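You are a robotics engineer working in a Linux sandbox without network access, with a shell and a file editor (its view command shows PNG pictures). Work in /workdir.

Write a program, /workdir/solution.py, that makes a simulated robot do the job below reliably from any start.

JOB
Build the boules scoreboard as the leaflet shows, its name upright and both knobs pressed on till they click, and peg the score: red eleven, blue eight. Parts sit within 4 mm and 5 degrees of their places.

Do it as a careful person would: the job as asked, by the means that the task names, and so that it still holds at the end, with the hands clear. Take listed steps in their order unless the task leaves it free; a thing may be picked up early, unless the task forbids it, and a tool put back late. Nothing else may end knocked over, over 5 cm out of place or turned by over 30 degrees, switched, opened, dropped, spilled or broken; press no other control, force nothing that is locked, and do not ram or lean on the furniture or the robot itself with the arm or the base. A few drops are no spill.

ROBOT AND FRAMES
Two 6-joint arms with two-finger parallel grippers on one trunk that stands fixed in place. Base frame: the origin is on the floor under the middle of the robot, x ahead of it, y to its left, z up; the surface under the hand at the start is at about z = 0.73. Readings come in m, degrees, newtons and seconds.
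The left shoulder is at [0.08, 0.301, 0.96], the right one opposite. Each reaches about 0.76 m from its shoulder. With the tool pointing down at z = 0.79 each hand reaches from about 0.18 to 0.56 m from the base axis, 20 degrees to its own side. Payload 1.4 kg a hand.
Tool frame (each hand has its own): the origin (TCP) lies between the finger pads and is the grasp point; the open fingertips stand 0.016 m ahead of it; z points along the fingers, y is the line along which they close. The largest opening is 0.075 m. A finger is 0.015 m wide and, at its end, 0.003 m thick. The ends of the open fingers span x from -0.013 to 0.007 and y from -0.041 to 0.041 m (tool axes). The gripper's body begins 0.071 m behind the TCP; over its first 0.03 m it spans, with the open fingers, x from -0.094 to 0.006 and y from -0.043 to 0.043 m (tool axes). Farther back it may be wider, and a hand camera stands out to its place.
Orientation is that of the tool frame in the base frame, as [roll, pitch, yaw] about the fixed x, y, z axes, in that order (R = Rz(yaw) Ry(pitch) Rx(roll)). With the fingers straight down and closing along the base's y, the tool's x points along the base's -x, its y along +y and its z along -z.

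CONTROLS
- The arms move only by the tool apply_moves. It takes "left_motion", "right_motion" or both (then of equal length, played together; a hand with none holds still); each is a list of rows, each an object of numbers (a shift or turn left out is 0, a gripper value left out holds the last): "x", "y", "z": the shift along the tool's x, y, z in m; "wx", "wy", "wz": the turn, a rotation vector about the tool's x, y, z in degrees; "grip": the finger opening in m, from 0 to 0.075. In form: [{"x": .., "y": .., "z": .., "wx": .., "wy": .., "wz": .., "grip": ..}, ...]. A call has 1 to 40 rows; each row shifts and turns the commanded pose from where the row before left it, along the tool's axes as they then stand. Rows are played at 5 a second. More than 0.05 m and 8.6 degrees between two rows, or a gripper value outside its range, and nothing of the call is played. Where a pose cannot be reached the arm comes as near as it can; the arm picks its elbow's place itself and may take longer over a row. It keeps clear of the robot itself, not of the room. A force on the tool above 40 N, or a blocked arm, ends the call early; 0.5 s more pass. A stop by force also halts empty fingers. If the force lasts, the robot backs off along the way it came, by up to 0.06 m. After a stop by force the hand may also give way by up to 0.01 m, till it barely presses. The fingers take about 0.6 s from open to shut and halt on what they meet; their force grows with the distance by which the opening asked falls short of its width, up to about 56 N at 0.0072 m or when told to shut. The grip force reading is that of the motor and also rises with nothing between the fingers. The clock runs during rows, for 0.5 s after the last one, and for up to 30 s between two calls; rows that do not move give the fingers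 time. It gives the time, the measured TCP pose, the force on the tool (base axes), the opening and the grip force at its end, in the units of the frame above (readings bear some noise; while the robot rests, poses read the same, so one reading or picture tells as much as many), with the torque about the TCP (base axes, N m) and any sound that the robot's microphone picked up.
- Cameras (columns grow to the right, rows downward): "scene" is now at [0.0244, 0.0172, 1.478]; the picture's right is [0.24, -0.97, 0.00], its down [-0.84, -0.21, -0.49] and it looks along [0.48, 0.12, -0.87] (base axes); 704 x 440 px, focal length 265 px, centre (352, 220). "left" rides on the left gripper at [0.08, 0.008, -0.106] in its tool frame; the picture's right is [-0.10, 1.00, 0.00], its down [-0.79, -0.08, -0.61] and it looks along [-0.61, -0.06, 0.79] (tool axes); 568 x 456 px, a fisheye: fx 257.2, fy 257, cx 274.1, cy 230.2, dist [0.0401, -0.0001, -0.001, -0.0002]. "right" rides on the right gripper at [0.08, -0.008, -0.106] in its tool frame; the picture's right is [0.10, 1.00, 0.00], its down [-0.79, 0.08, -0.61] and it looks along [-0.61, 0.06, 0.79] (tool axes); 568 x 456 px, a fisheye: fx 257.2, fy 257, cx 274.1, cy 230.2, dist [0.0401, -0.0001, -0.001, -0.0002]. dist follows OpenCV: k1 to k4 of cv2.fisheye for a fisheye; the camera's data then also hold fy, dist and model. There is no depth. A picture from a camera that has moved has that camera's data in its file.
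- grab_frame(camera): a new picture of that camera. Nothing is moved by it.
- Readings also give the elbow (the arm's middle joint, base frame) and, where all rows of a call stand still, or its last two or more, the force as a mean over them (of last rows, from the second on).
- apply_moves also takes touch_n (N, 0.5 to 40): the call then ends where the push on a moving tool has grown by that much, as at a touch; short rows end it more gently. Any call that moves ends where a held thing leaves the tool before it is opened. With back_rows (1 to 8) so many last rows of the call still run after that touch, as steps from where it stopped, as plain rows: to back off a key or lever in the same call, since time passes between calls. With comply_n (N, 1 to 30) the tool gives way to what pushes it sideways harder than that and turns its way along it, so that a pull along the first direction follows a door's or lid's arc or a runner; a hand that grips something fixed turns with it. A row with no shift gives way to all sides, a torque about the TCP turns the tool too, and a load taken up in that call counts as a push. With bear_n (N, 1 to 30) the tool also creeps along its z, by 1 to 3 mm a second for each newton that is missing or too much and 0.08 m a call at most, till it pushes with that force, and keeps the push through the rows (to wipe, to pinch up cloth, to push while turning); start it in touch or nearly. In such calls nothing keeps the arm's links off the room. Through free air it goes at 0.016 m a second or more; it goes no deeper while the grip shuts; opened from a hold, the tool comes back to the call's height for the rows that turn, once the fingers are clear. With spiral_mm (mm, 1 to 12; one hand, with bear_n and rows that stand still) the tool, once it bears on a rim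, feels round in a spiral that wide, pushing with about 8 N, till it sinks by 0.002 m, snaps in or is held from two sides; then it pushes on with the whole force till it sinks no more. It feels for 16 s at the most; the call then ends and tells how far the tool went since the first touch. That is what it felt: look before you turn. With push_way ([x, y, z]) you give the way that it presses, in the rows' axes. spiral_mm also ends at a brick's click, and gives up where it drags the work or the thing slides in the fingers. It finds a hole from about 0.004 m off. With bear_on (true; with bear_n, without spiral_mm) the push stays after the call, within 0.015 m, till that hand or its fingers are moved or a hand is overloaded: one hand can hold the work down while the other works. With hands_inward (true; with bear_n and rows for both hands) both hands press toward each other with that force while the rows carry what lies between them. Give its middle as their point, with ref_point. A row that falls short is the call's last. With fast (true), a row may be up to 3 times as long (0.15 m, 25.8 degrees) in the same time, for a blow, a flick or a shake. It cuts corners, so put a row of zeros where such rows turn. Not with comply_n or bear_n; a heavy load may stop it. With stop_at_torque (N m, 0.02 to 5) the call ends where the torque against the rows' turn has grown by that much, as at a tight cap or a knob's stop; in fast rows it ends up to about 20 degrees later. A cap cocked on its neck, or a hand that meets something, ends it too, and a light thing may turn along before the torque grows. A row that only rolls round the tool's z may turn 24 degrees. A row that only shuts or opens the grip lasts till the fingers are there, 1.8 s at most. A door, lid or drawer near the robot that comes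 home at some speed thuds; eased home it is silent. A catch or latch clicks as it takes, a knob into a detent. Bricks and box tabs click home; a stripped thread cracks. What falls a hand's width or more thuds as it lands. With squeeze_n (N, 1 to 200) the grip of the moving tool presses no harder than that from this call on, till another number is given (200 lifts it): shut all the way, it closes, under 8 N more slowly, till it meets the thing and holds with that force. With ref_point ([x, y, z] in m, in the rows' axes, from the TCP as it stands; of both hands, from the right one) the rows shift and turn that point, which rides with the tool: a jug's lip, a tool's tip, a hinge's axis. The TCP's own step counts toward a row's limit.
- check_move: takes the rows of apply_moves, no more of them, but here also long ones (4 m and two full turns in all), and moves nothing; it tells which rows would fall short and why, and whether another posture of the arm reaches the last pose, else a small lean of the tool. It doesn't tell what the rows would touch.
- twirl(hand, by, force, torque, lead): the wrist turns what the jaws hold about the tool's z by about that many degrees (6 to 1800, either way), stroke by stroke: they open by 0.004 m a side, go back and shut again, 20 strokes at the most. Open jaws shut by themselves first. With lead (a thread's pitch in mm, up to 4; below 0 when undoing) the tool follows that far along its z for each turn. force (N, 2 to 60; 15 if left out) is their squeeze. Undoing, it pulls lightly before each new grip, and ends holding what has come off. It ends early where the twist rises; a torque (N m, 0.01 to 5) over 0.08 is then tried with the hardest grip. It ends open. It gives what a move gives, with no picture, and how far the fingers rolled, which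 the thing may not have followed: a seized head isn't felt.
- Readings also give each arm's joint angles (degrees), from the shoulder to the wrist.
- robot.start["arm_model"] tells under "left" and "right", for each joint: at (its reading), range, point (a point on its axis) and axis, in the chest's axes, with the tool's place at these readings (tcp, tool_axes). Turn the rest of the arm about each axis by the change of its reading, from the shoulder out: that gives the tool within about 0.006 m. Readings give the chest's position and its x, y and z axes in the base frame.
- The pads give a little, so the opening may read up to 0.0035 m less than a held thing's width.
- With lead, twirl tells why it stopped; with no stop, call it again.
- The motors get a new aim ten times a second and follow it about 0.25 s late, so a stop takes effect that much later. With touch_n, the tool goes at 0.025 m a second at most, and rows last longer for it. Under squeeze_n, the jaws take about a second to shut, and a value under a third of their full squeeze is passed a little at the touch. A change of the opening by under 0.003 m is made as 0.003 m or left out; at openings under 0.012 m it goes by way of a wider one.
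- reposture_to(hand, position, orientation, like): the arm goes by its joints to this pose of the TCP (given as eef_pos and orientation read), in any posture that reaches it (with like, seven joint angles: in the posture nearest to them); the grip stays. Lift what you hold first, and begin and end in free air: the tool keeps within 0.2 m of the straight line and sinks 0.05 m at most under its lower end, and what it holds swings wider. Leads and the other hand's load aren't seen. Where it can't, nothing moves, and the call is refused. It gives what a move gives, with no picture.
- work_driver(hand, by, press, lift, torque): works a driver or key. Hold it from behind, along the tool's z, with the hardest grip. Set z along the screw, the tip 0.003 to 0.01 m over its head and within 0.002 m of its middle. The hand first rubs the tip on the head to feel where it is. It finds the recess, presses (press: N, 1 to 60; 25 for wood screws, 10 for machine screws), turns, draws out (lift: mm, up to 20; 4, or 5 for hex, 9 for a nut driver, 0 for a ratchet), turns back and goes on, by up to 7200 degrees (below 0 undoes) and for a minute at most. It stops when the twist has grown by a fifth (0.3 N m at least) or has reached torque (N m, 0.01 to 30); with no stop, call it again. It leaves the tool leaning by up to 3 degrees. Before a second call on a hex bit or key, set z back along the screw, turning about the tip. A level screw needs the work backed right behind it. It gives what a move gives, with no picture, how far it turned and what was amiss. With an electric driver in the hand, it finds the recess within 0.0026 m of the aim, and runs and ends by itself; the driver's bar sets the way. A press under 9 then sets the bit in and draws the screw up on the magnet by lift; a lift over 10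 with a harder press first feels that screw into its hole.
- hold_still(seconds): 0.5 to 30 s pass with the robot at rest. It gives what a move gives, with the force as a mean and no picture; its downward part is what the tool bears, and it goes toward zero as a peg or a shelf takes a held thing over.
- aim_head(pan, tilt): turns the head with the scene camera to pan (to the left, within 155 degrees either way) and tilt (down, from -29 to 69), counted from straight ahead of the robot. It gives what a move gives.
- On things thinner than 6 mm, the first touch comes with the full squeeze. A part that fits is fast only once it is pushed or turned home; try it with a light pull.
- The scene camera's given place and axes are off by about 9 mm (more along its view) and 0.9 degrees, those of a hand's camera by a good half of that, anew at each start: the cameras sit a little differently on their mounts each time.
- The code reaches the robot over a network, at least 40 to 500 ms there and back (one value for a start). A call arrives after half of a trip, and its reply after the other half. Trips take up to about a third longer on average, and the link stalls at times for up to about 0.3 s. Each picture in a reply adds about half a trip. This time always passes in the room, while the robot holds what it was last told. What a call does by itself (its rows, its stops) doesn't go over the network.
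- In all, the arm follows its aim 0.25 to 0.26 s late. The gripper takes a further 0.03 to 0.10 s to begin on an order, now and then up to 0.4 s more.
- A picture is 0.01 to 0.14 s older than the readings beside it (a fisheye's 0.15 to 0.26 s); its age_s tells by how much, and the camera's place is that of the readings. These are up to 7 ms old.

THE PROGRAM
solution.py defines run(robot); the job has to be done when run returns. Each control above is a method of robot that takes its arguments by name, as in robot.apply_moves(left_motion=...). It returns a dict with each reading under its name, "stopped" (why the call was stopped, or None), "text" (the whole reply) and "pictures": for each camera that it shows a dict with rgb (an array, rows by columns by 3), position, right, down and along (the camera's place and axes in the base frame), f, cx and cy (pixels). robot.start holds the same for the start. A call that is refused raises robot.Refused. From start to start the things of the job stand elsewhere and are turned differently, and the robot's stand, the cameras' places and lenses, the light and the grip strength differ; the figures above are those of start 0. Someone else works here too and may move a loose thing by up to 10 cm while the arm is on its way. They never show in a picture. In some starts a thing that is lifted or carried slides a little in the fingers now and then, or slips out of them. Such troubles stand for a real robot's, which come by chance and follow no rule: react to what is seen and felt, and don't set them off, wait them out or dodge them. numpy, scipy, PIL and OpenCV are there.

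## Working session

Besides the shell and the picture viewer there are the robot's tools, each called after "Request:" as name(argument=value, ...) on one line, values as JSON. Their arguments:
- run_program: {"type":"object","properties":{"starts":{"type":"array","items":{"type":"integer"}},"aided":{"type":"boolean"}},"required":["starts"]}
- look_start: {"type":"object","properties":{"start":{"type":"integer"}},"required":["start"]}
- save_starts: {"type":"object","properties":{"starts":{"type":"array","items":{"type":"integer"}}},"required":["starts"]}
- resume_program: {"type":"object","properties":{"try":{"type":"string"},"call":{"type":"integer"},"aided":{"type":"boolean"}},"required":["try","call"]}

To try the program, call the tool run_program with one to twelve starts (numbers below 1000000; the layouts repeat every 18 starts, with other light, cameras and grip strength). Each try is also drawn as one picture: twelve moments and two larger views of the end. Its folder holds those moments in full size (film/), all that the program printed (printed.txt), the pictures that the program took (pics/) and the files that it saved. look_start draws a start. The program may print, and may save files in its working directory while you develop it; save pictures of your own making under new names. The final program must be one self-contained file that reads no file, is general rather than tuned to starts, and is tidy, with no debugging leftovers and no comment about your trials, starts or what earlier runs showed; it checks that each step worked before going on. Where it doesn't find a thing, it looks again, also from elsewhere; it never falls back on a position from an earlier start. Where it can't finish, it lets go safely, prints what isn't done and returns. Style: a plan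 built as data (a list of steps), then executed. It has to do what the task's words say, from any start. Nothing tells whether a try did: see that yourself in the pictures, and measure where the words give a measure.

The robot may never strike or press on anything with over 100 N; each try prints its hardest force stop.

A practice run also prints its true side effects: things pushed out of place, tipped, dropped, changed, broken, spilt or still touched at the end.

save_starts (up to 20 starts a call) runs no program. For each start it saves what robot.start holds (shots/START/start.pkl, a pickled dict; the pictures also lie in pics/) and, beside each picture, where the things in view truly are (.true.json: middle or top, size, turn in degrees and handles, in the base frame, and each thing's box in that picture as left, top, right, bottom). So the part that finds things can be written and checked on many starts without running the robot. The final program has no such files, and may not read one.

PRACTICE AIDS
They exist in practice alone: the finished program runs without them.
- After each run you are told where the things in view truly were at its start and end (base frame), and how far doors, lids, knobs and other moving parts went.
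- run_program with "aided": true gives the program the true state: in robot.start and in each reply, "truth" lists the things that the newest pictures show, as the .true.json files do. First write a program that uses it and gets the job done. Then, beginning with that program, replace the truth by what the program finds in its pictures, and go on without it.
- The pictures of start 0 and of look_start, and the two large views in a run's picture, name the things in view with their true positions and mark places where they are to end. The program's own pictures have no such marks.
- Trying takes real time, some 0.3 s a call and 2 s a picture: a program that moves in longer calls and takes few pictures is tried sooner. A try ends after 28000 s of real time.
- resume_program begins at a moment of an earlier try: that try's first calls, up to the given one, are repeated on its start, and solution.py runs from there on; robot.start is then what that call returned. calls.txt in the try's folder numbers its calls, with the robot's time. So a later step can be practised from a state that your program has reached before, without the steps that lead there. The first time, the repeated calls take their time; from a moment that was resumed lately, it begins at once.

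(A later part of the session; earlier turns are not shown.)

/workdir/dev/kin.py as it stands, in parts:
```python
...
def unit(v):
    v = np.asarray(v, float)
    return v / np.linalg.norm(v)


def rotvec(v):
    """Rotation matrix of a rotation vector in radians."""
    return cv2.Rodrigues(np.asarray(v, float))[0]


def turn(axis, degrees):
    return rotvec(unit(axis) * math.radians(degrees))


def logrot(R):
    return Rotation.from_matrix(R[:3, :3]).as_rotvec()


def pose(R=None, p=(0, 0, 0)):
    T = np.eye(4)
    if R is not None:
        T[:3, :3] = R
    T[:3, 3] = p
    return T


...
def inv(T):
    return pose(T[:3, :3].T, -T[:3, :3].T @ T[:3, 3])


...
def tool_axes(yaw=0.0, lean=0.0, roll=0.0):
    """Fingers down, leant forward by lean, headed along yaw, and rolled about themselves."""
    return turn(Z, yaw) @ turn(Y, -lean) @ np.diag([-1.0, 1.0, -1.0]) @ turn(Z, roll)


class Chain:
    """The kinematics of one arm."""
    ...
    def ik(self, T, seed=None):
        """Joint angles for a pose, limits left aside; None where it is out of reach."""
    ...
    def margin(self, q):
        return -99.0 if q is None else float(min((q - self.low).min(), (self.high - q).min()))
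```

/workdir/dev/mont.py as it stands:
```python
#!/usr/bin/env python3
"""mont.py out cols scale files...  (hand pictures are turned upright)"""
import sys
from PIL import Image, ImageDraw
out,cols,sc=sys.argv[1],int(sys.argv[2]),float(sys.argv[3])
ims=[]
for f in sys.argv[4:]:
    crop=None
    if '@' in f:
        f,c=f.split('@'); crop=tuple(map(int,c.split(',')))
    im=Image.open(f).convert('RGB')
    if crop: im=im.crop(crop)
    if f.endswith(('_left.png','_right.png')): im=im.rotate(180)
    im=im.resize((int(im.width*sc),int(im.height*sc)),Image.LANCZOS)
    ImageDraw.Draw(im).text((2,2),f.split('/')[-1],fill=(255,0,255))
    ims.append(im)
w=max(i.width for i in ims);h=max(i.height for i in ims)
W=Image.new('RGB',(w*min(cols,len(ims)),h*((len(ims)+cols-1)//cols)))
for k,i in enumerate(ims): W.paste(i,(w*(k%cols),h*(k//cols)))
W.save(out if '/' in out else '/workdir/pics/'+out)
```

View /workdir/pics/a.png

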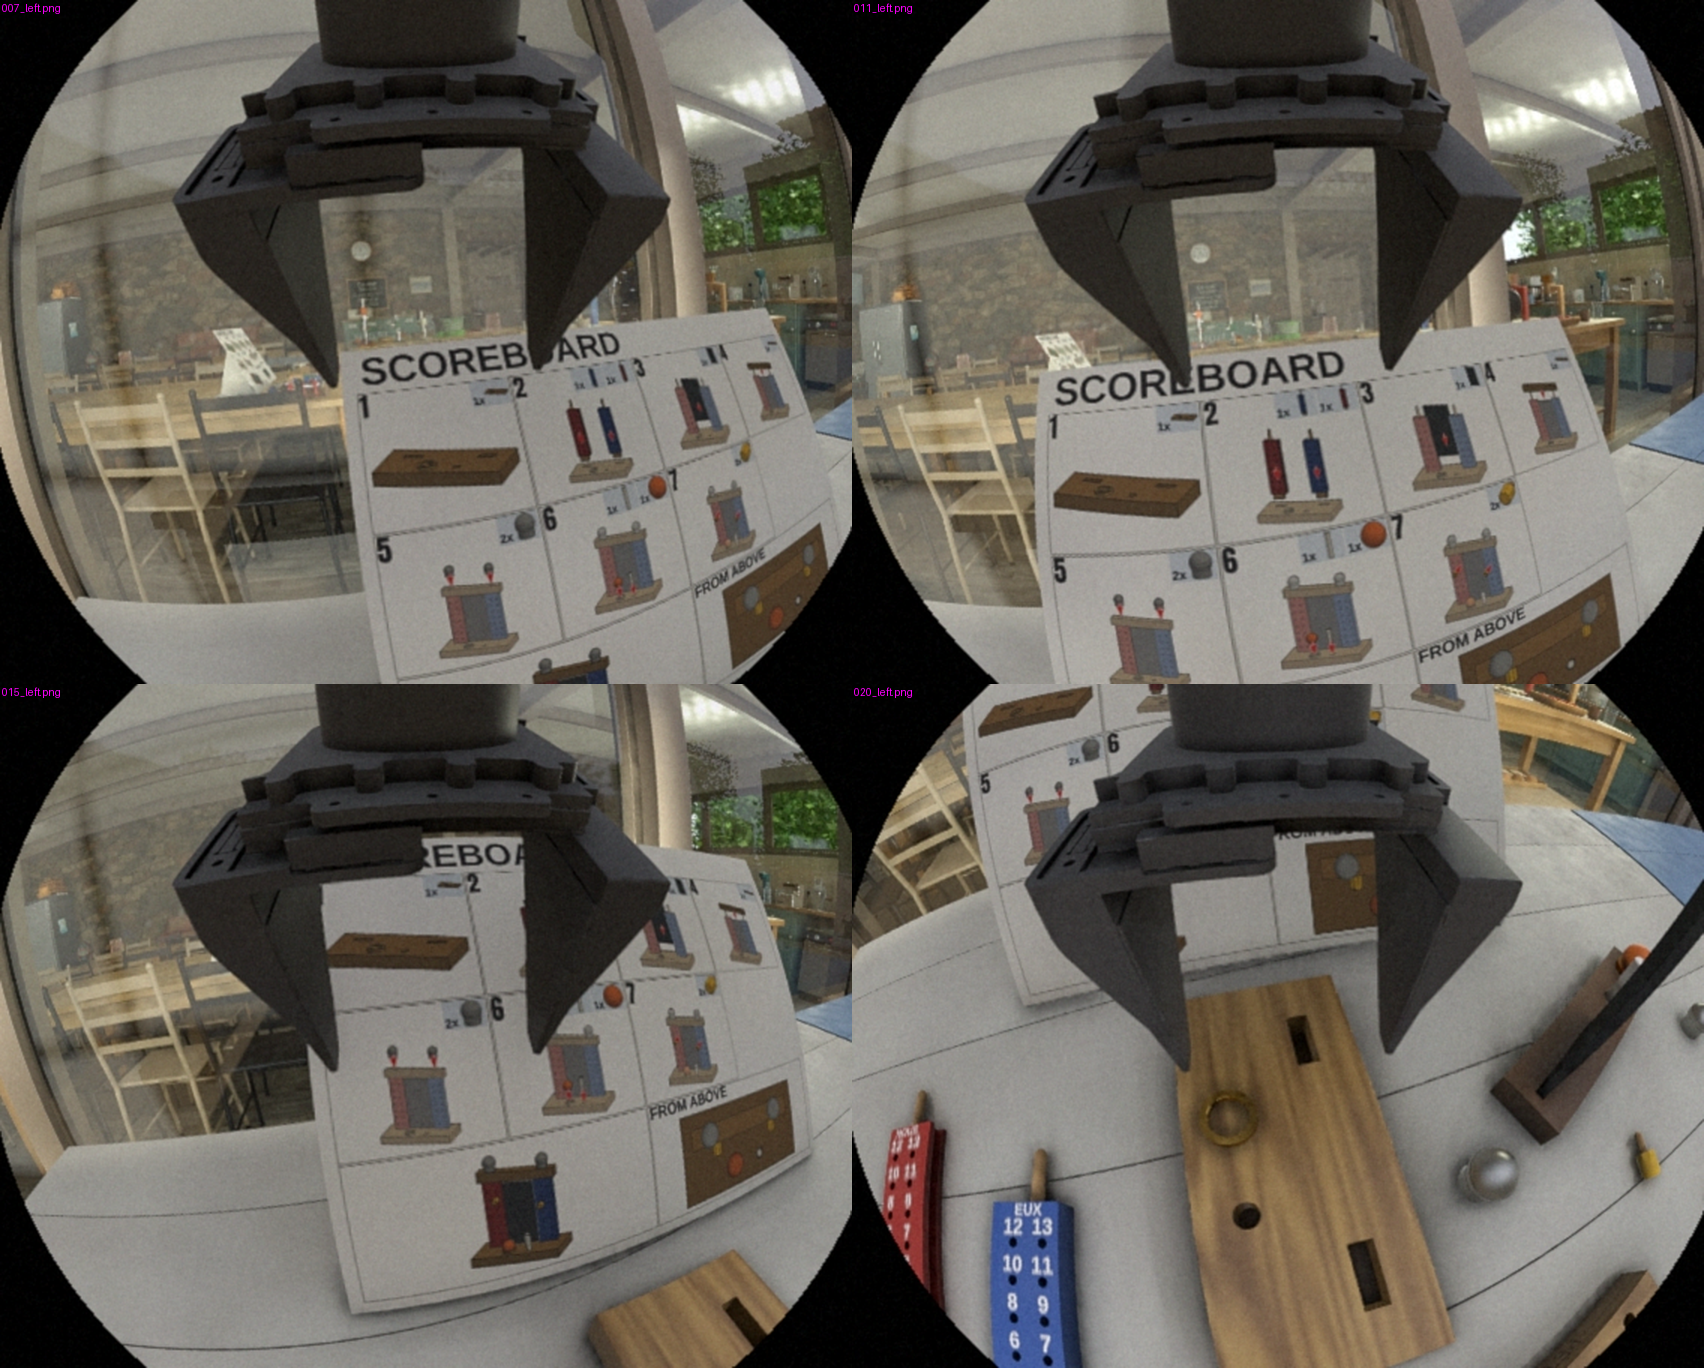

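View /workdir/pics/b.png

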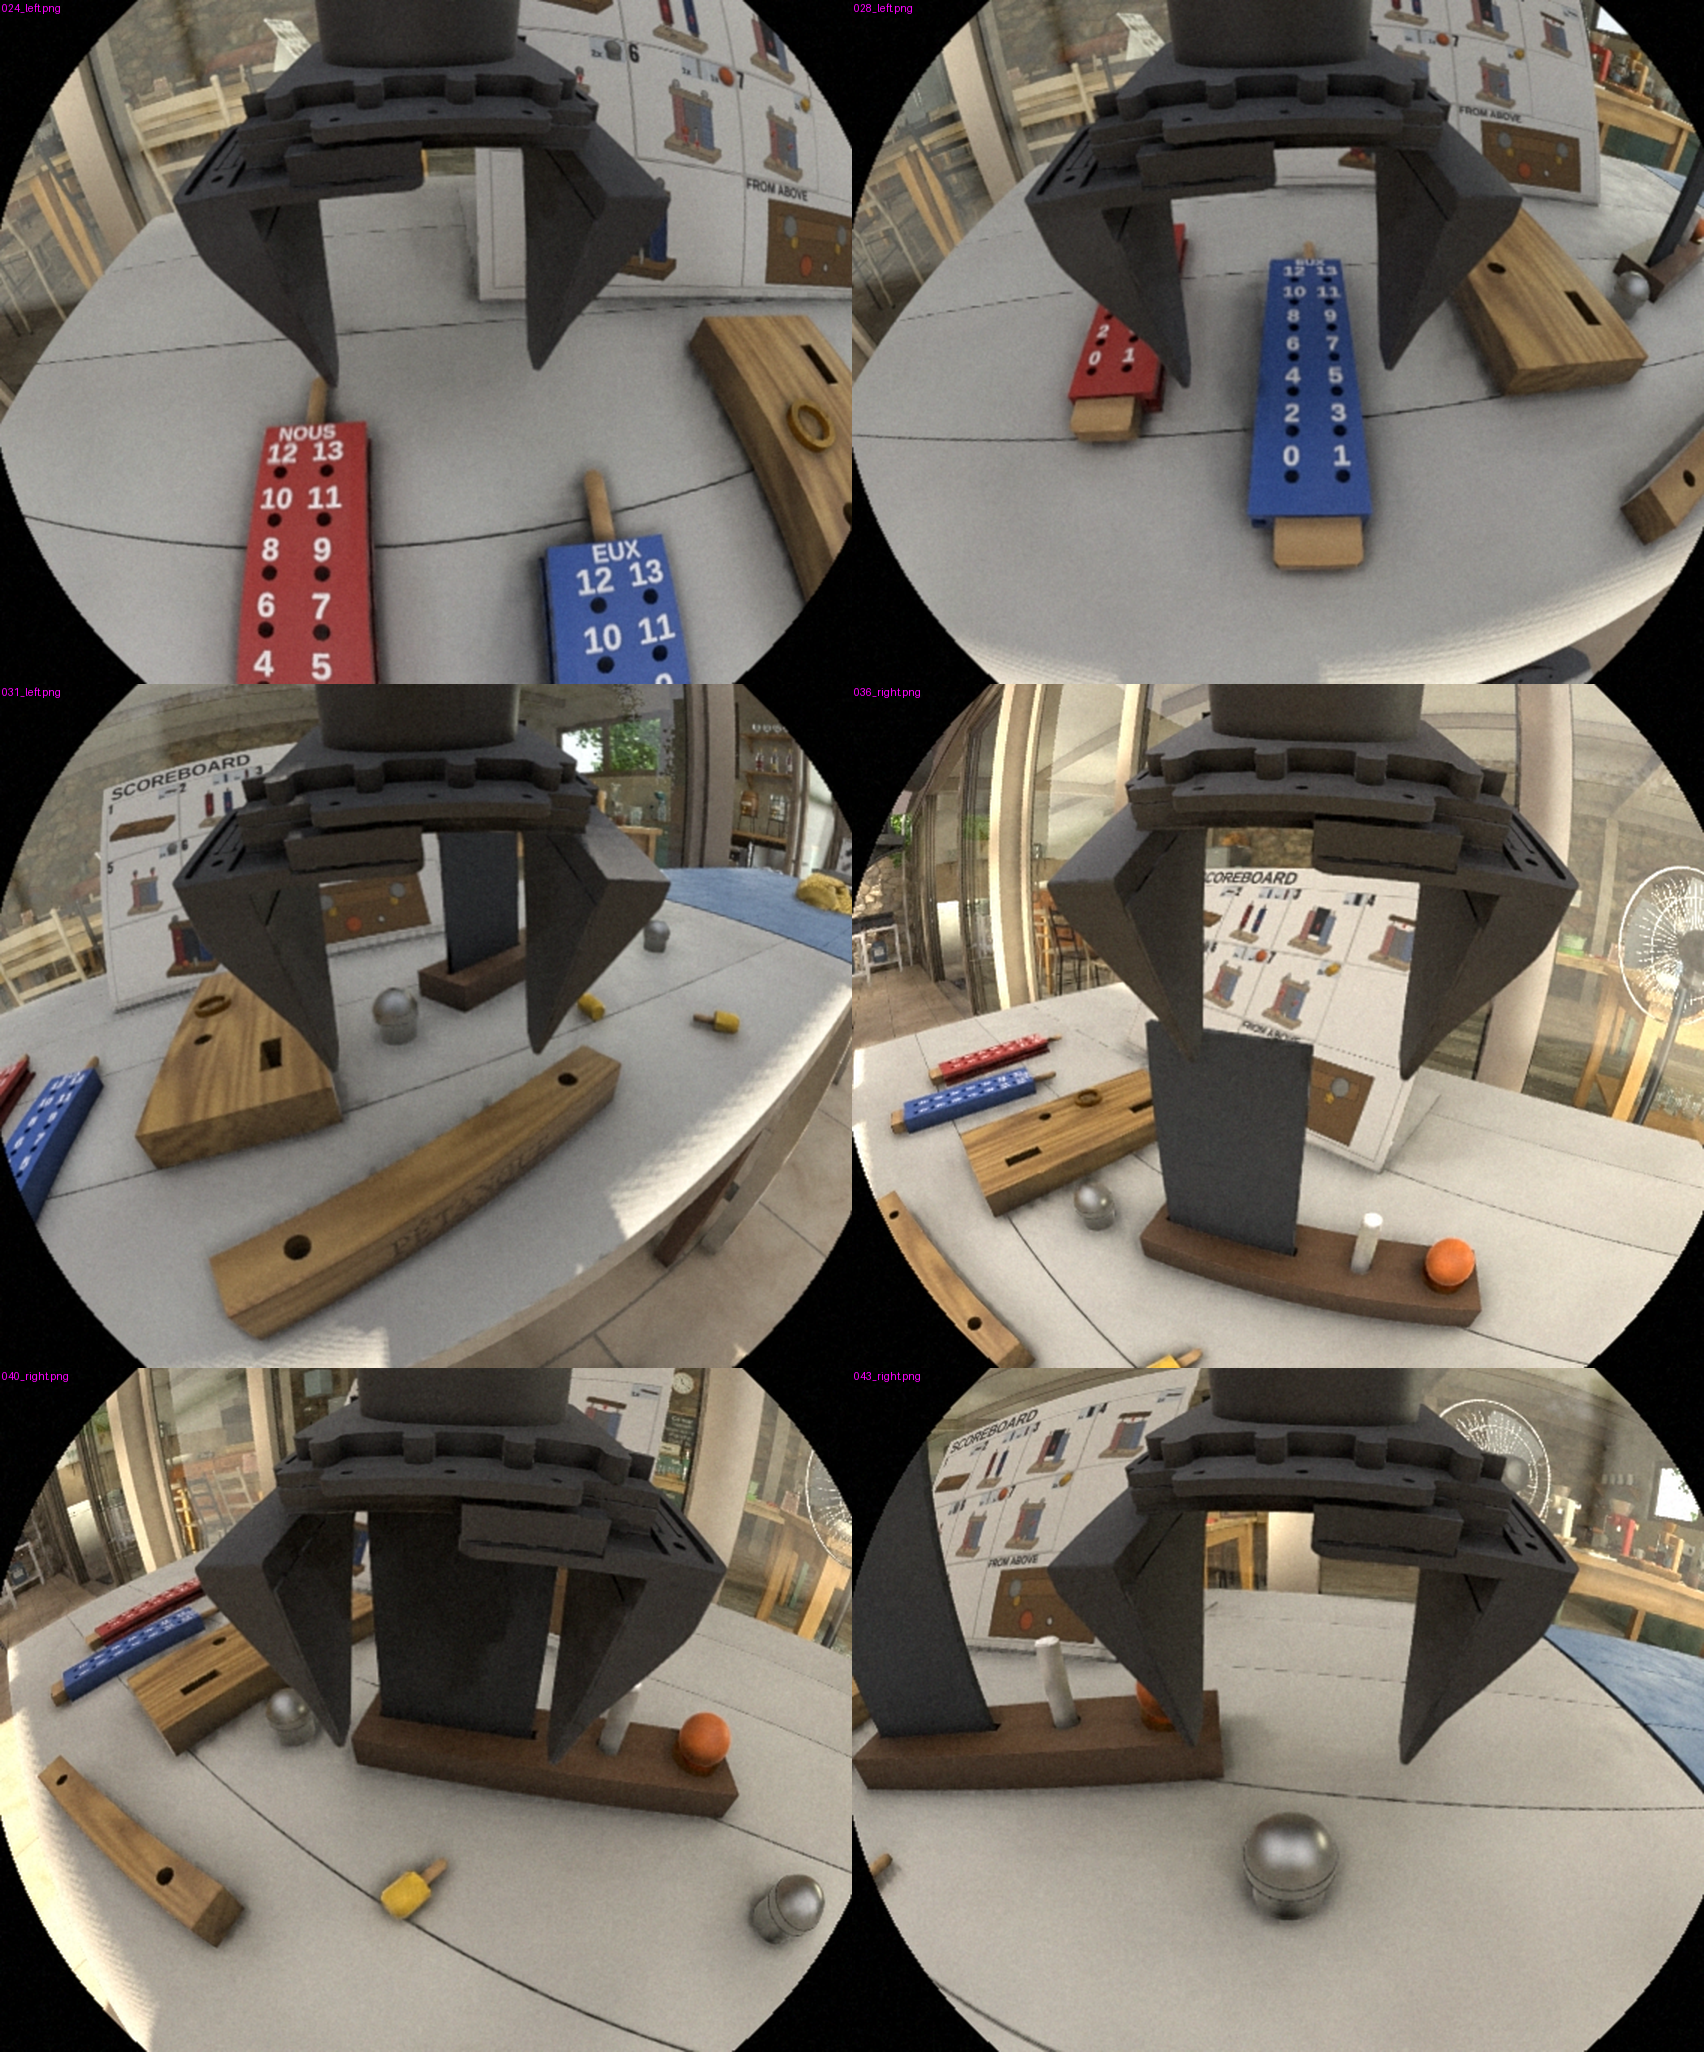

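```bash
cd /workdir/dev && cat > logwrap.py <<'EOF'


class Logged:
    """Development only: keeps every call and reply."""
    def __init__(self, robot):
        import pickle
        self._r, self._f, self._p = robot, open('log.pkl', 'wb'), pickle
        self.start, self.Refused = robot.start, robot.Refused
        self.n = 0
        self._p.dump(('start', {}, robot.start), self._f)

    def note(self, *a):
        self._p.dump(('note', a, None), self._f); self._f.flush()

    def __getattr__(self, name):
        def call(**kw):
            self.n += 1
            try:
                r = getattr(self._r, name)(**kw)
            except self.Refused as e:
                self._p.dump((name, kw, {'refused': str(e)}), self._f)
                raise
            self._p.dump((name, kw, r), self._f); self._f.flush()
            return r
        return call
EOF
cat > exlib.py <<'EOF'

def rpy(R):
    return [float(v) for v in Rotation.from_matrix(R[:3,:3]).as_euler('xyz', degrees=True)]

def read_pose(r, hand):
    return pose(Rotation.from_euler('xyz', r[hand+'_orientation'], degrees=True).as_matrix(), r[hand+'_eef_pos'])

def cam_tool(start, hand):
    p = start['pictures'][hand]
    C = pose(Rotation.from_matrix(np.array([p['right'], p['down'], p['along']]).T).as_matrix(), p['position'])
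    return inv(read_pose(start, hand)) @ C

def rows_to(A, B, step=0.03, ang=7.0):
    d = inv(A) @ B
    w = logrot(d)
    n = int(max(1, np.ceil(np.linalg.norm(d[:3,3])/step), np.ceil(np.degrees(np.linalg.norm(w))/ang)))
    rows, prev = [], np.eye(4)
    for k in range(1, n+1):
        P = pose(rotvec(w*k/n), d[:3,3]*k/n)
        e = inv(prev) @ P; prev = P
        rows.append(dict(zip(('x','y','z','wx','wy','wz'), map(float, np.r_[e[:3,3], np.degrees(logrot(e))]))))
    return rows

class Ex:
    def __init__(self, robot):
        self.r = Logged(robot); self.s = robot.start; self.cmd = {}
        self.chain = {h: Chain(self.s, h) for h in ('left','right')}
    def jump(self, hand, T):
        self.r.reposture_to(hand=hand, position=[float(v) for v in T[:3,3]], orientation=rpy(T)); self.cmd[hand] = T
    def go(self, hand, T, grip=None, **kw):
        rows = rows_to(self.cmd[hand], T)
        if grip is not None: rows[0]['grip'] = grip
        r = self.r.apply_moves(**{hand+'_motion': rows}, **kw); self.cmd[hand] = T
        if r['stopped']:
            print('STOP', r['stopped']); self.cmd[hand] = read_pose(r, hand)
        self.r.note('cmd', hand, T)
        return r
    def shot(self, *cams):
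        self.r.hold_still(seconds=0.5)
        for c in cams: self.r.grab_frame(camera=c)
    def view(self, hand, target, dist, yaw, lean, roll=0):
        R = tool_axes(yaw, lean, roll)
        C = cam_tool(self.s, hand)
        d = R @ C[:3,:3] @ unit([0,-0.45,1])
        return pose(R, np.array(target) - dist*d - R @ C[:3,3])
EOF
cat > ex2.py <<'EOF'

def run(robot):
    e = Ex(robot)
    e.jump('right', pose(tool_axes(-20,0),(0.28,-0.42,0.98)))
    T = pose(tool_axes(-10,15),(0.47,0.27,0.86))
    e.jump('left', T)
    e.r.note('steps')
    for ax in (Y, X, Z):
        for k, d in enumerate([2]*7+[-2]*14+[2]*7):
            T = pose(None, ax*d*0.001) @ T
            e.go('left', T)
            if ax is Y and k % 2 == 0: e.shot('left')
    for ax in (X, Y, Z):
        for k, d in enumerate([1]*4+[-1]*8+[1]*4):
            T = T @ pose(turn(ax, d))
            e.go('left', T)
            if k % 4 == 3: e.shot('left')
    e.r.note('views')
    rng = np.random.default_rng(0)
    n = 0
    while n < 26:
        T = e.view('left', (0.45,0.3,0.74), rng.uniform(0.2,0.32), rng.uniform(-60,50), rng.uniform(-10,45), rng.uniform(-70,70))
        C = T @ cam_tool(e.s,'left')
        if e.chain['left'].margin(e.chain['left'].ik(T)) < 8 or T[2,3] < 0.83 or C[2,3] < 0.86 or T[1,3] < 0.2 or T[0,3] > 0.52: continue
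        e.go('left', T); e.shot('left'); n += 1
    e.r.note('hands')
    e.go('left', pose(tool_axes(-40,30),(0.33,0.25,1.02)))
    e.go('right', pose(tool_axes(40,30),(0.33,-0.25,1.02)))
    for roll in (0, -45, -90, 45, 90):
        e.go('right', pose(tool_axes(40,15,roll),(0.30,-0.10,0.95)))
        e.go('left', e.view('left', (0.30,-0.10,1.01), 0.30, -80, 75))
        e.shot('left')
    e.go('right', pose(tool_axes(40,15,90),(0.30,-0.10,0.95)), grip=0.0); e.shot('left','right')
    e.go('right', pose(tool_axes(40,15,-45),(0.30,-0.10,0.95)), grip=0.0); e.shot('left','right')
    e.go('right', pose(tool_axes(40,15,0),(0.30,-0.10,0.95)), grip=0.03); e.shot('left','right', 'scene')
EOF
cat kin.py logwrap.py exlib.py ex2.py > ../solution.py; cat > t2.py <<'EOF'
exec(open('../solution.py').read())
import pickle
s=pickle.load(open('../shots/1/start.pkl','rb'))
class R: start=s; Refused=Exception
e=Ex(R)
T=e.view('left', (0.30,-0.10,1.01), 0.30, -80, 75); print(T, e.chain['left'].ik(T))
for roll in (0,-90,90): print(e.chain['right'].ik(pose(tool_axes(40,15,roll),(0.30,-0.10,0.95))))
EOF
python3 t2.py; rm log.pkl
```

```text
[[-0.04494346  0.98480775  0.16773126  0.26827742]
 [ 0.254887    0.17364818 -0.95125124  0.07272044]
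 [-0.96592583  0.         -0.25881905  1.06676552]
 [ 0.          0.          0.          1.        ]] [ 23.73908083 -31.96478647 135.65282721  12.06636755  36.55806145
 -21.17629259]
[ 39.80652462   4.84918776 105.67634155  54.47275171  89.9559645
  -0.17756474]
[ 49.07004924  -3.20687797 116.44844284  51.93446336  92.34338334
 -81.22499877]
[ 30.52523222  -3.16710654 116.42013131  51.94189221  87.56270221
  80.85164041]
```

```bash
cd /workdir/dev && sed -i 's/(0.30,-0.10,0.95)/(0.30,-0.12,0.95)/g; s/(0.30,-0.10,1.01), 0.30/(0.30,-0.12,1.0), 0.31/' ex2.py && cat kin.py logwrap.py exlib.py ex2.py > ../solution.py
```

```text
(no output)
```

Request:
run_program(starts=[1], aided=true)

```text
start 1: the program ran to its end; ended at 330 s after 299 calls; force stops 0; side effects: none; picture: runs/004_start1/film.png
truly, at the start (base frame, m): scoreboard foot middle [0.491, 0.198, 0.745], turned 176.0 degrees; red score post middle [0.492, 0.458, 0.739], turned -90.0 degrees; score peg middle [0.33, -0.094, 0.737], turned -55.0 degrees; blue score post middle [0.426, 0.358, 0.739], turned -97.0 degrees; score peg middle [0.403, -0.03, 0.737], turned -103.0 degrees; slate middle [0.489, 0.002, 0.816], turned -71.0 degrees; chalk stick middle [0.517, -0.08, 0.766], turned -71.0 degrees; jack ball middle [0.534, -0.131, 0.767], turned -71.0 degrees; name bar middle [0.316, 0.121, 0.742], turned 101.0 degrees; ball knob middle [0.446, 0.099, 0.747], turned 117.0 degrees; ball knob middle [0.463, -0.2, 0.747], turned 147.0 degrees; slate holder middle [0.506, -0.05, 0.743], turned -71.0 degrees
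truly, at the end (base frame, m): scoreboard foot middle [0.491, 0.198, 0.745], turned 176.0 degrees; red score post middle [0.492, 0.458, 0.739], turned -90.0 degrees; score peg middle [0.33, -0.094, 0.737], turned -55.0 degrees; blue score post middle [0.426, 0.358, 0.739], turned -97.0 degrees; score peg middle [0.403, -0.03, 0.737], turned -103.0 degrees; slate middle [0.489, 0.002, 0.816], turned -71.0 degrees; chalk stick middle [0.517, -0.08, 0.766], turned -71.0 degrees; jack ball middle [0.534, -0.131, 0.767], turned -71.0 degrees; name bar middle [0.316, 0.121, 0.742], turned 101.0 degrees; ball knob middle [0.446, 0.099, 0.747], turned 117.0 degrees; ball knob middle [0.463, -0.2, 0.747], turned 147.0 degrees; slate holder middle [0.506, -0.05, 0.743], turned -71.0 degrees
```

```bash
cd /workdir/runs; ls
```

```text
002_start1
003_start1
004_start1
```

```bash
cd /workdir/dev && cat > dv.py <<'EOF'
import pickle, glob, sys
import numpy as np
np.set_printoptions(precision=4,suppress=True,linewidth=200)
def load(run):
    f=glob.glob(f'/workdir/runs/{run}*/log.pkl')[0]
    out=[]
    with open(f,'rb') as h:
        while True:
            try: out.append(pickle.load(h))
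            except Exception: break
    return out
EOF
cat > t3.py <<'EOF'
from dv import *
exec(open('kin.py').read()); exec(open('exlib.py').read())
L=load('004'); s=L[0][2]; c=Chain(s,'left')
np.set_printoptions(precision=2)
last=None; k=0
for n,a,r in L[1:]:
    if n=='note':
        if a[0]=='cmd' and a[1]=='left':
            T=a[2]; M=read_pose(last,'left'); qm=np.array(last['left_joint angles'])[c.USED]
            qc=c.ik(T,qm); qi=c.ik(M,qm)
            if k<84 and k%2==0 or k>=132: print(k,'dp',(M[:3,3]-T[:3,3])*1000,'dq',qi-qc,'qc',qc.round(1) if k>=132 else (qc-q0 if k else 0), 'F',np.array(last['left_force']), 'ik-q', np.abs(qi-qm).max().round(2))
            if k==0:q0=qc
            k+=1
        elif a[0]!='cmd': print(a)
    elif n=='apply_moves': last=r
EOF
python3 t3.py
```

```text
('steps',)
0 dp [ 0.5 -1.1  3.6] dq [ 0.15 -0.83  0.5  -0.47  0.   -0.02] qc 0 F [-3.2  0.   0.3] ik-q 0.08
2 dp [ 0.7 -0.9  3.5] dq [ 0.16 -0.8   0.48 -0.5   0.15  0.18] qc [-0.56 -0.05  0.07 -0.01 -0.14 -0.54] F [-2.6  0.4 -0.9] ik-q 0.13
4 dp [ 1.  -1.1  3. ] dq [ 0.19 -0.62  0.3  -0.41  0.19  0.3 ] qc [-1.12 -0.09  0.14 -0.01 -0.29 -1.08] F [-3.8 -0.5 -0.9] ik-q 0.07
6 dp [ 1.4 -0.7  2.8] dq [ 0.17 -0.54  0.23 -0.43  0.25  0.19] qc [-1.67 -0.12  0.18 -0.01 -0.43 -1.62] F [-2.9 -1.   0.8] ik-q 0.06
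8 dp [1.2 1.5 2.9] dq [-0.14 -0.6   0.3  -0.42  0.12 -0.3 ] qc [-1.12 -0.09  0.14 -0.01 -0.29 -1.08] F [-0.6 -0.4  0.2] ik-q 0.08
10 dp [0.9 2.7 2.8] dq [-0.34 -0.66  0.42 -0.46  0.   -0.4 ] qc [-0.56 -0.05  0.07 -0.01 -0.14 -0.54] F [-1.9  1.1  0.4] ik-q 0.07
12 dp [0.7 2.4 2.6] dq [-0.33 -0.68  0.5  -0.51 -0.09 -0.4 ] qc [-0. -0.  0. -0. -0. -0.] F [-3.   1.4 -0.6] ik-q 0.1
14 dp [0.4 1.5 2.6] dq [-0.28 -0.72  0.55 -0.51 -0.27 -0.35] qc [ 0.56  0.06 -0.09  0.02  0.14  0.54] F [-4.6  0.3  0.5] ik-q 0.08
16 dp [0.1 1.1 2.8] dq [-0.26 -0.79  0.61 -0.49 -0.36 -0.33] qc [ 1.11  0.12 -0.19  0.04  0.29  1.08] F [-2.9  0.  -0.3] ik-q 0.07
18 dp [-0.2  1.8  2.6] dq [-0.35 -0.85  0.76 -0.58 -0.37 -0.42] qc [ 1.67  0.2  -0.3   0.07  0.43  1.61] F [-3.6  1.1 -0.5] ik-q 0.13
20 dp [-0.6  1.1  2.2] dq [-0.24 -0.81  0.79 -0.55 -0.33 -0.32] qc [ 2.22  0.28 -0.43  0.11  0.57  2.15] F [-4.5  0.6 -1.4] ik-q 0.06
22 dp [-1.3 -1.8  2. ] dq [ 0.18 -0.63  0.52 -0.18 -0.18  0.18] qc [ 1.67  0.2  -0.3   0.07  0.43  1.61] F [-6.4  0.1 -0.3] ik-q 0.07
24 dp [-0.5 -3.1  1.9] dq [ 0.34 -0.52  0.38 -0.26 -0.14  0.34] qc [ 1.11  0.12 -0.19  0.04  0.29  1.08] F [-7.4 -0.3 -0.2] ik-q 0.1
26 dp [ 0.2 -2.   2.2] dq [ 0.26 -0.43  0.18 -0.15  0.06  0.36] qc [ 0.56  0.06 -0.09  0.02  0.14  0.54] F [ 0.6 -1.7  0.8] ik-q 0.03
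28 dp [-0.3 -1.5  2.4] dq [ 0.23 -0.57  0.34 -0.19  0.12  0.24] qc [ 0.26  0.44 -0.69  0.24  0.07  0.25] F [-7.6  0.  -1.6] ik-q 0.04
30 dp [-0.3 -1.6  1.7] dq [ 0.25 -0.52  0.44 -0.34  0.12  0.25] qc [ 0.22  1.28 -2.01  0.73  0.06  0.21] F [-4.1 -0.4 -0.2] ik-q 0.06
32 dp [ 0.2 -1.9  2.6] dq [ 0.28 -0.56  0.31 -0.26  0.12  0.28] qc [ 0.18  2.13 -3.36  1.22  0.05  0.17] F [-5.2  0.2 -0.1] ik-q 0.06
34 dp [ 0.  -2.1  2.5] dq [ 0.3  -0.59  0.39 -0.32  0.13  0.3 ] qc [ 0.14  2.98 -4.72  1.74  0.04  0.14] F [-4.4  0.5  0.6] ik-q 0.07
36 dp [ 2.3 -2.1  1.6] dq [ 0.29  0.14 -0.57  0.12  0.15  0.29] qc [ 0.18  2.13 -3.36  1.22  0.05  0.17] F [ 3.5 -0.1  1.1] ik-q 0.15
38 dp [-0.7 -0.8 -4.1] dq [ 0.15  0.94 -0.58  0.53  0.13  0.13] qc [ 0.22  1.28 -2.01  0.73  0.06  0.21] F [ 6.9 -1.4 -0.3] ik-q 0.07
40 dp [-0.9 -0.8 -4.5] dq [ 0.15  0.85 -0.31  0.26  0.12  0.13] qc [ 0.26  0.44 -0.69  0.24  0.07  0.25] F [ 8.5 -0.7 -0.2] ik-q 0.09
42 dp [-1.3 -0.5 -4.4] dq [ 0.12  0.84 -0.32  0.37  0.14  0.19] qc [ 0.3  -0.39  0.61 -0.23  0.08  0.29] F [ 4.4 -0.1 -0.6] ik-q 0.08
44 dp [-0.4 -0.7 -3.8] dq [ 0.14  0.98 -0.67  0.58  0.12  0.11] qc [ 0.34 -1.21  1.89 -0.68  0.09  0.33] F [ 7.4 -1.3 -0.5] ik-q 0.04
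46 dp [-0.6 -0.1 -4.2] dq [ 0.06  0.96 -0.53  0.46  0.1   0.03] qc [ 0.38 -2.03  3.15 -1.12  0.1   0.37] F [ 6.1  0.2 -0.4] ik-q 0.05
48 dp [-0.2 -0.4 -4.4] dq [ 0.09  0.98 -0.49  0.3   0.08 -0.03] qc [ 0.43 -2.85  4.39 -1.55  0.11  0.41] F [ 6.4  0.3 -0.9] ik-q 0.18
50 dp [-0.9  0.2 -2.4] dq [-0.    0.34  0.03  0.03  0.04 -0.01] qc [ 0.38 -2.04  3.15 -1.12  0.1   0.37] F [-3.3  0.  -1.1] ik-q 0.05
52 dp [ 0.2 -0.5  1.9] dq [ 0.09 -0.53  0.39 -0.38  0.07  0.1 ] qc [ 0.34 -1.21  1.89 -0.68  0.09  0.33] F [-4.4 -0.7  0.1] ik-q 0.06
54 dp [-0.7 -0.1  1.8] dq [ 0.04 -0.63  0.57 -0.36  0.07  0.05] qc [ 0.3  -0.39  0.61 -0.23  0.08  0.29] F [-7.2  0.7 -0.9] ik-q 0.07
56 dp [-0.3 -0.4  1.5] dq [ 0.09 -0.43  0.34 -0.22  0.09  0.09] qc [ 0.28 -0.12 -0.3   0.41  0.07  0.27] F [-8.2  0.3  0. ] ik-q 0.1
58 dp [-0.6 -0.2 -0.4] dq [ 0.07 -0.28  0.54 -0.48  0.1   0.07] qc [ 0.28 -0.4  -0.81  1.21  0.07  0.27] F [-1.3 -1.  -1.3] ik-q 0.11
60 dp [-1.4 -1.1 -2. ] dq [ 0.22  0.02  0.43 -0.27  0.17  0.21] qc [ 0.28 -0.68 -1.34  2.01  0.07  0.27] F [-0.2  0.2 -1. ] ik-q 0.07
62 dp [-2.5 -0.4 -4.5] dq [ 0.11  0.3   0.57 -0.27  0.09  0.09] qc [ 0.28 -0.94 -1.9   2.82  0.07  0.27] F [-1.3 -0.6 -2.2] ik-q 0.07
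64 dp [-2.2 -0.4 -0.7] dq [0.1  0.03 0.09 0.38 0.07 0.08] qc [ 0.28 -0.67 -1.35  2.01  0.07  0.27] F [ 2.1 -0.5 -0.3] ik-q 0.09
66 dp [ 0.5 -1.2  3.4] dq [ 0.2  -0.2  -0.49  0.58  0.12  0.1 ] qc [ 0.28 -0.4  -0.81  1.21  0.07  0.27] F [ 3.  -0.1  0.6] ik-q 0.04
68 dp [ 2.2 -0.5  5.7] dq [ 0.06 -0.46 -0.6   0.45  0.06  0.08] qc [ 0.28 -0.12 -0.3   0.41  0.07  0.27] F [-1.4  0.2  1.9] ik-q 0.08
70 dp [ 1.5 -0.9  6. ] dq [ 0.12 -0.64 -0.4   0.43  0.07  0.14] qc [ 0.28  0.18  0.21 -0.39  0.07  0.27] F [-1.3 -0.5  2.3] ik-q 0.05
72 dp [ 1.9 -1.2  6.1] dq [ 0.16 -0.57 -0.53  0.49  0.08  0.17] qc [ 0.28  0.48  0.7  -1.19  0.07  0.27] F [-0.5  0.2  1.4] ik-q 0.05
74 dp [ 1.6 -0.3  6.9] dq [ 0.04 -0.64 -0.63  0.76  0.06  0.06] qc [ 0.28  0.8   1.17 -1.98  0.07  0.27] F [-0.8  0.3  1.9] ik-q 0.09
76 dp [ 1.3 -0.7  5.9] dq [ 0.1  -0.63 -0.4   0.52  0.08  0.11] qc [ 0.28  1.13  1.63 -2.76  0.07  0.27] F [-1.9 -0.7  2.3] ik-q 0.03
78 dp [ 0.6 -1.3  2.3] dq [ 0.2  -0.3  -0.06  0.05  0.1   0.11] qc [ 0.28  0.8   1.17 -1.98  0.07  0.27] F [-1.1 -0.1 -0.9] ik-q 0.11
80 dp [-1.6  0.  -1.5] dq [ 0.06 -0.13  0.57 -0.35  0.15  0.15] qc [ 0.28  0.48  0.7  -1.19  0.07  0.27] F [ 1.6  0.2 -1.2] ik-q 0.14
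82 dp [-2.5 -0.5 -4.4] dq [ 0.12  0.25  0.63 -0.39  0.08  0.1 ] qc [ 0.28  0.18  0.21 -0.39  0.07  0.27] F [-0.7 -0.5 -1.3] ik-q 0.03
('views',)
132 dp [ 2.01  1.34 -1.31] dq [-0.36  0.35 -0.14 -0.36 -0.23 -0.41] qc [ 14.3  14.3 104.8  46.9 108.9  20.2] F [5.4 0.  1.2] ik-q 0.11
133 dp [-2.    1.08  0.27] dq [-0.09 -0.45  0.44 -0.08  0.44 -0.03] qc [-22.5  21.5  97.7  54.3  60.5 -31.7] F [-5.5 -3.8 -1.5] ik-q 0.08
134 dp [-0.46  0.05  1.63] dq [ 0.04 -0.56  0.43 -0.29  0.08 -0.12] qc [-1.2 27.5 81.4 64.5 89.8  9.2] F [-5.   0.5 -1.1] ik-q 0.07
135 dp [-0.14 -0.93  0.77] dq [ 0.37  0.01 -0.33  0.45  0.55  0.56] qc [ -3.2  17.5 120.2  24.   69.9 -66.9] F [ 1.4 -0.8 -0.5] ik-q 0.1
136 dp [-0.04 -2.38 -1.07] dq [ 0.65  0.41 -0.48  0.58  0.3   0.88] qc [ -4.3 -19.5 165.3  -8.5  74.6 -83.4] F [ 2.6 -2.1 -0.5] ik-q 0.07
137 dp [-0.43 -1.25 -0.08] dq [ 0.34 -0.42  0.57 -0.64  0.13 -0.46] qc [  1.6  -0.8 127.3  26.3  96.1  27.2] F [-1.4 -2.  -1.3] ik-q 0.1
138 dp [-2.15 -1.36  0.52] dq [ 0.29 -0.96  1.34 -1.09  0.17 -0.29] qc [ -3.2  20.7 111.7  29.5  95.2  41.9] F [-5.7 -0.4 -0.1] ik-q 0.04
139 dp [-1.77 -0.42 -3.51] dq [ 0.18  0.72 -0.17  0.4   0.03  0.01] qc [ 18.2   1.3 137.6  14.8 123.2  68. ] F [ 3.8 -1.  -0.7] ik-q 0.07
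140 dp [-1.34 -1.82  0.32] dq [ 0.47 -0.83  1.01 -0.81  0.59  0.59] qc [ -8.4  12.7 112.1  35.9  77.9  -8.2] F [-6.1 -2.8 -1.4] ik-q 0.05
141 dp [-1.56  0.04  3.49] dq [-0.12 -1.    0.84 -0.29 -0.32 -0.29] qc [-1.7 40.5 73.6 63.9 91.5 19. ] F [-7.8 -0.4 -2.5] ik-q 0.11
142 dp [-1.2   0.74 -1.86] dq [-0.17  0.27  0.    0.08 -0.17 -0.42] qc [  2.6   8.9 134.9   7.7 108.   66.1] F [ 5.4  0.6 -0.9] ik-q 0.13
143 dp [-2.12  0.05  0.71] dq [ 0.1  -0.77  0.98 -0.46  0.42  0.4 ] qc [-5.2 30.7 76.8 68.1 82.8 -9.5] F [-7.1 -0.8 -2.3] ik-q 0.08
144 dp [-0.02 -0.82 -3.19] dq [ 0.04  0.52  0.01 -0.21 -0.2  -0.29] qc [-8.6 26.8 94.1 56.5 90.9 81.7] F [ 5.2  0.5 -0.9] ik-q 0.08
145 dp [2.36 0.22 2.72] dq [-0.2   0.02 -0.8   0.23 -0.17  0.62] qc [  8.5  46.6  64.9  72.9  92.5 -40.8] F [-3.6  1.4 -0.6] ik-q 0.03
146 dp [-1.68 -1.51 -5.36] dq [ 0.37  0.82  0.03 -0.02  0.37  0.34] qc [  7.1  39.1  78.9  61.1  90.4 -40.9] F [ 8.3 -2.1 -0.7] ik-q 0.09
147 dp [ 0.71 -1.16 -3.98] dq [ 0.13  1.12 -0.67  0.31 -0.12 -0.23] qc [  2.4  19.8 104.   44.2 102.8  56.5] F [ 0.9  0.1 -0.3] ik-q 0.08
148 dp [-0.15 -0.01 -2.79] dq [-0.13  0.66 -0.28  0.09 -0.32 -0.42] qc [ 25.5  10.4 123.5  32.8 130.4  75.6] F [ 3.8 -2.8  0.1] ik-q 0.09
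149 dp [-1.21 -0.85 -0.89] dq [ 0.23 -0.38  0.71 -0.61  0.22  0.44] qc [  5.4   6.7 114.5  39.6  90.  -39.9] F [-6.3 -1.8 -1.2] ik-q 0.07
150 dp [ 1.3 -0.4  3.9] dq [-0.14 -0.55 -0.34  0.44 -0.36 -0.25] qc [ 18.   10.8 124.9  20.9 107.7 -25.4] F [0.1 0.4 2.4] ik-q 0.09
151 dp [-0.93  0.21  1.12] dq [-0.07 -0.54  0.47 -0.22 -0.24 -0.08] qc [ 21.4  26.2 112.6  24.6 125.8  17.9] F [-5.4  3.7  1.5] ik-q 0.09
152 dp [-3.1  -1.7  -3.93] dq [ 0.49  0.15  0.63 -0.4   0.49  0.75] qc [ -9.2  -4.5 143.   15.4  67.2 -97.6] F [ 2.8  1.6 -1.5] ik-q 0.08
153 dp [-1.21  0.28  0.66] dq [ 0.01 -0.52  0.61 -0.39  0.06  0.07] qc [  9.9  20.2 110.1  35.5  92.3 -51.5] F [-6.5  1.  -0.2] ik-q 0.06
154 dp [-1.45 -2.45 -3.07] dq [ 0.34  0.68 -0.39  0.63 -0.06 -0.18] qc [ -7.2  12.3 131.   13.5  95.3  78.2] F [ 4.8  0.7 -1. ] ik-q 0.1
155 dp [-0.98 -1.61  0.83] dq [ 0.36 -0.61  0.56 -0.38  0.38  0.48] qc [-18.7  15.2 108.2  48.7  59.2 -76.5] F [-2.1 -1.8 -0.4] ik-q 0.06
156 dp [-0.66 -1.02  1.73] dq [ 0.34 -0.96  0.64 -0.47  0.58  0.04] qc [-30.4  20.7 103.1  51.2  54.  -20.8] F [-4.6 -4.4  0. ] ik-q 0.09
157 dp [-1.23 -0.28 -2.04] dq [ 0.14  0.46 -0.43  0.83  0.31  0.42] qc [ -5.1  -3.8 149.6  -7.6  78.  -21.9] F [2.5 1.9 0.6] ik-q 0.17
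('hands',)
158 dp [-1.8  1.7 -0.8] dq [-0.05 -0.63  0.66 -0.27  0.59  0.63] qc [  5.1 -14.2 109.6  59.3  73.4 -31.1] F [-3.9  1.  -2.7] ik-q 0.06
159 dp [ 2.15 -0.4   0.76] dq [ 0.45  0.1  -0.52  0.48  1.43  0.05] qc [ 26.5 -31.4 138.    7.6  39.1 -19.2] F [2.6 0.7 2.9] ik-q 0.13
160 dp [ 1.95 -0.4   0.56] dq [ 0.43  0.12 -0.51  0.5   1.31 -0.  ] qc [ 26.5 -31.4 138.    7.6  39.1 -19.2] F [ 1.2 -0.1  1.7] ik-q 0.11
161 dp [ 1.75 -0.5   0.26] dq [ 0.51  0.13 -0.53  0.62  1.41 -0.04] qc [ 26.5 -31.4 138.    7.6  39.1 -19.2] F [2.4 0.5 1.6] ik-q 0.11
162 dp [ 1.75 -0.4  -0.14] dq [ 0.43  0.2  -0.5   0.61  1.24 -0.11] qc [ 26.5 -31.4 138.    7.6  39.1 -19.2] F [ 1.6 -0.3  0.8] ik-q 0.06
163 dp [ 1.55 -0.5  -0.34] dq [ 0.43  0.23 -0.48  0.61  1.15 -0.14] qc [ 26.5 -31.4 138.    7.6  39.1 -19.2] F [0.7 1.1 0.7] ik-q 0.15
```

```bash
cd /workdir/dev; P=../runs/004_start1/pics; ls $P/*.png | tail -14 | xargs -n1 basename | tr '\n' ' '; F=$(ls $P/*_left.png | tail -8); ./mont.py a.png 3 1.1 $F $(ls $P/*_scene.png | tail -1)
```

```text
296_left.png 300_left.png 306_left.png 311_left.png 315_left.png 319_left.png 324_left.png 327_left.png 328_right.png 331_left.png 332_right.png 335_left.png 336_right.png 338_scene.png 
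```

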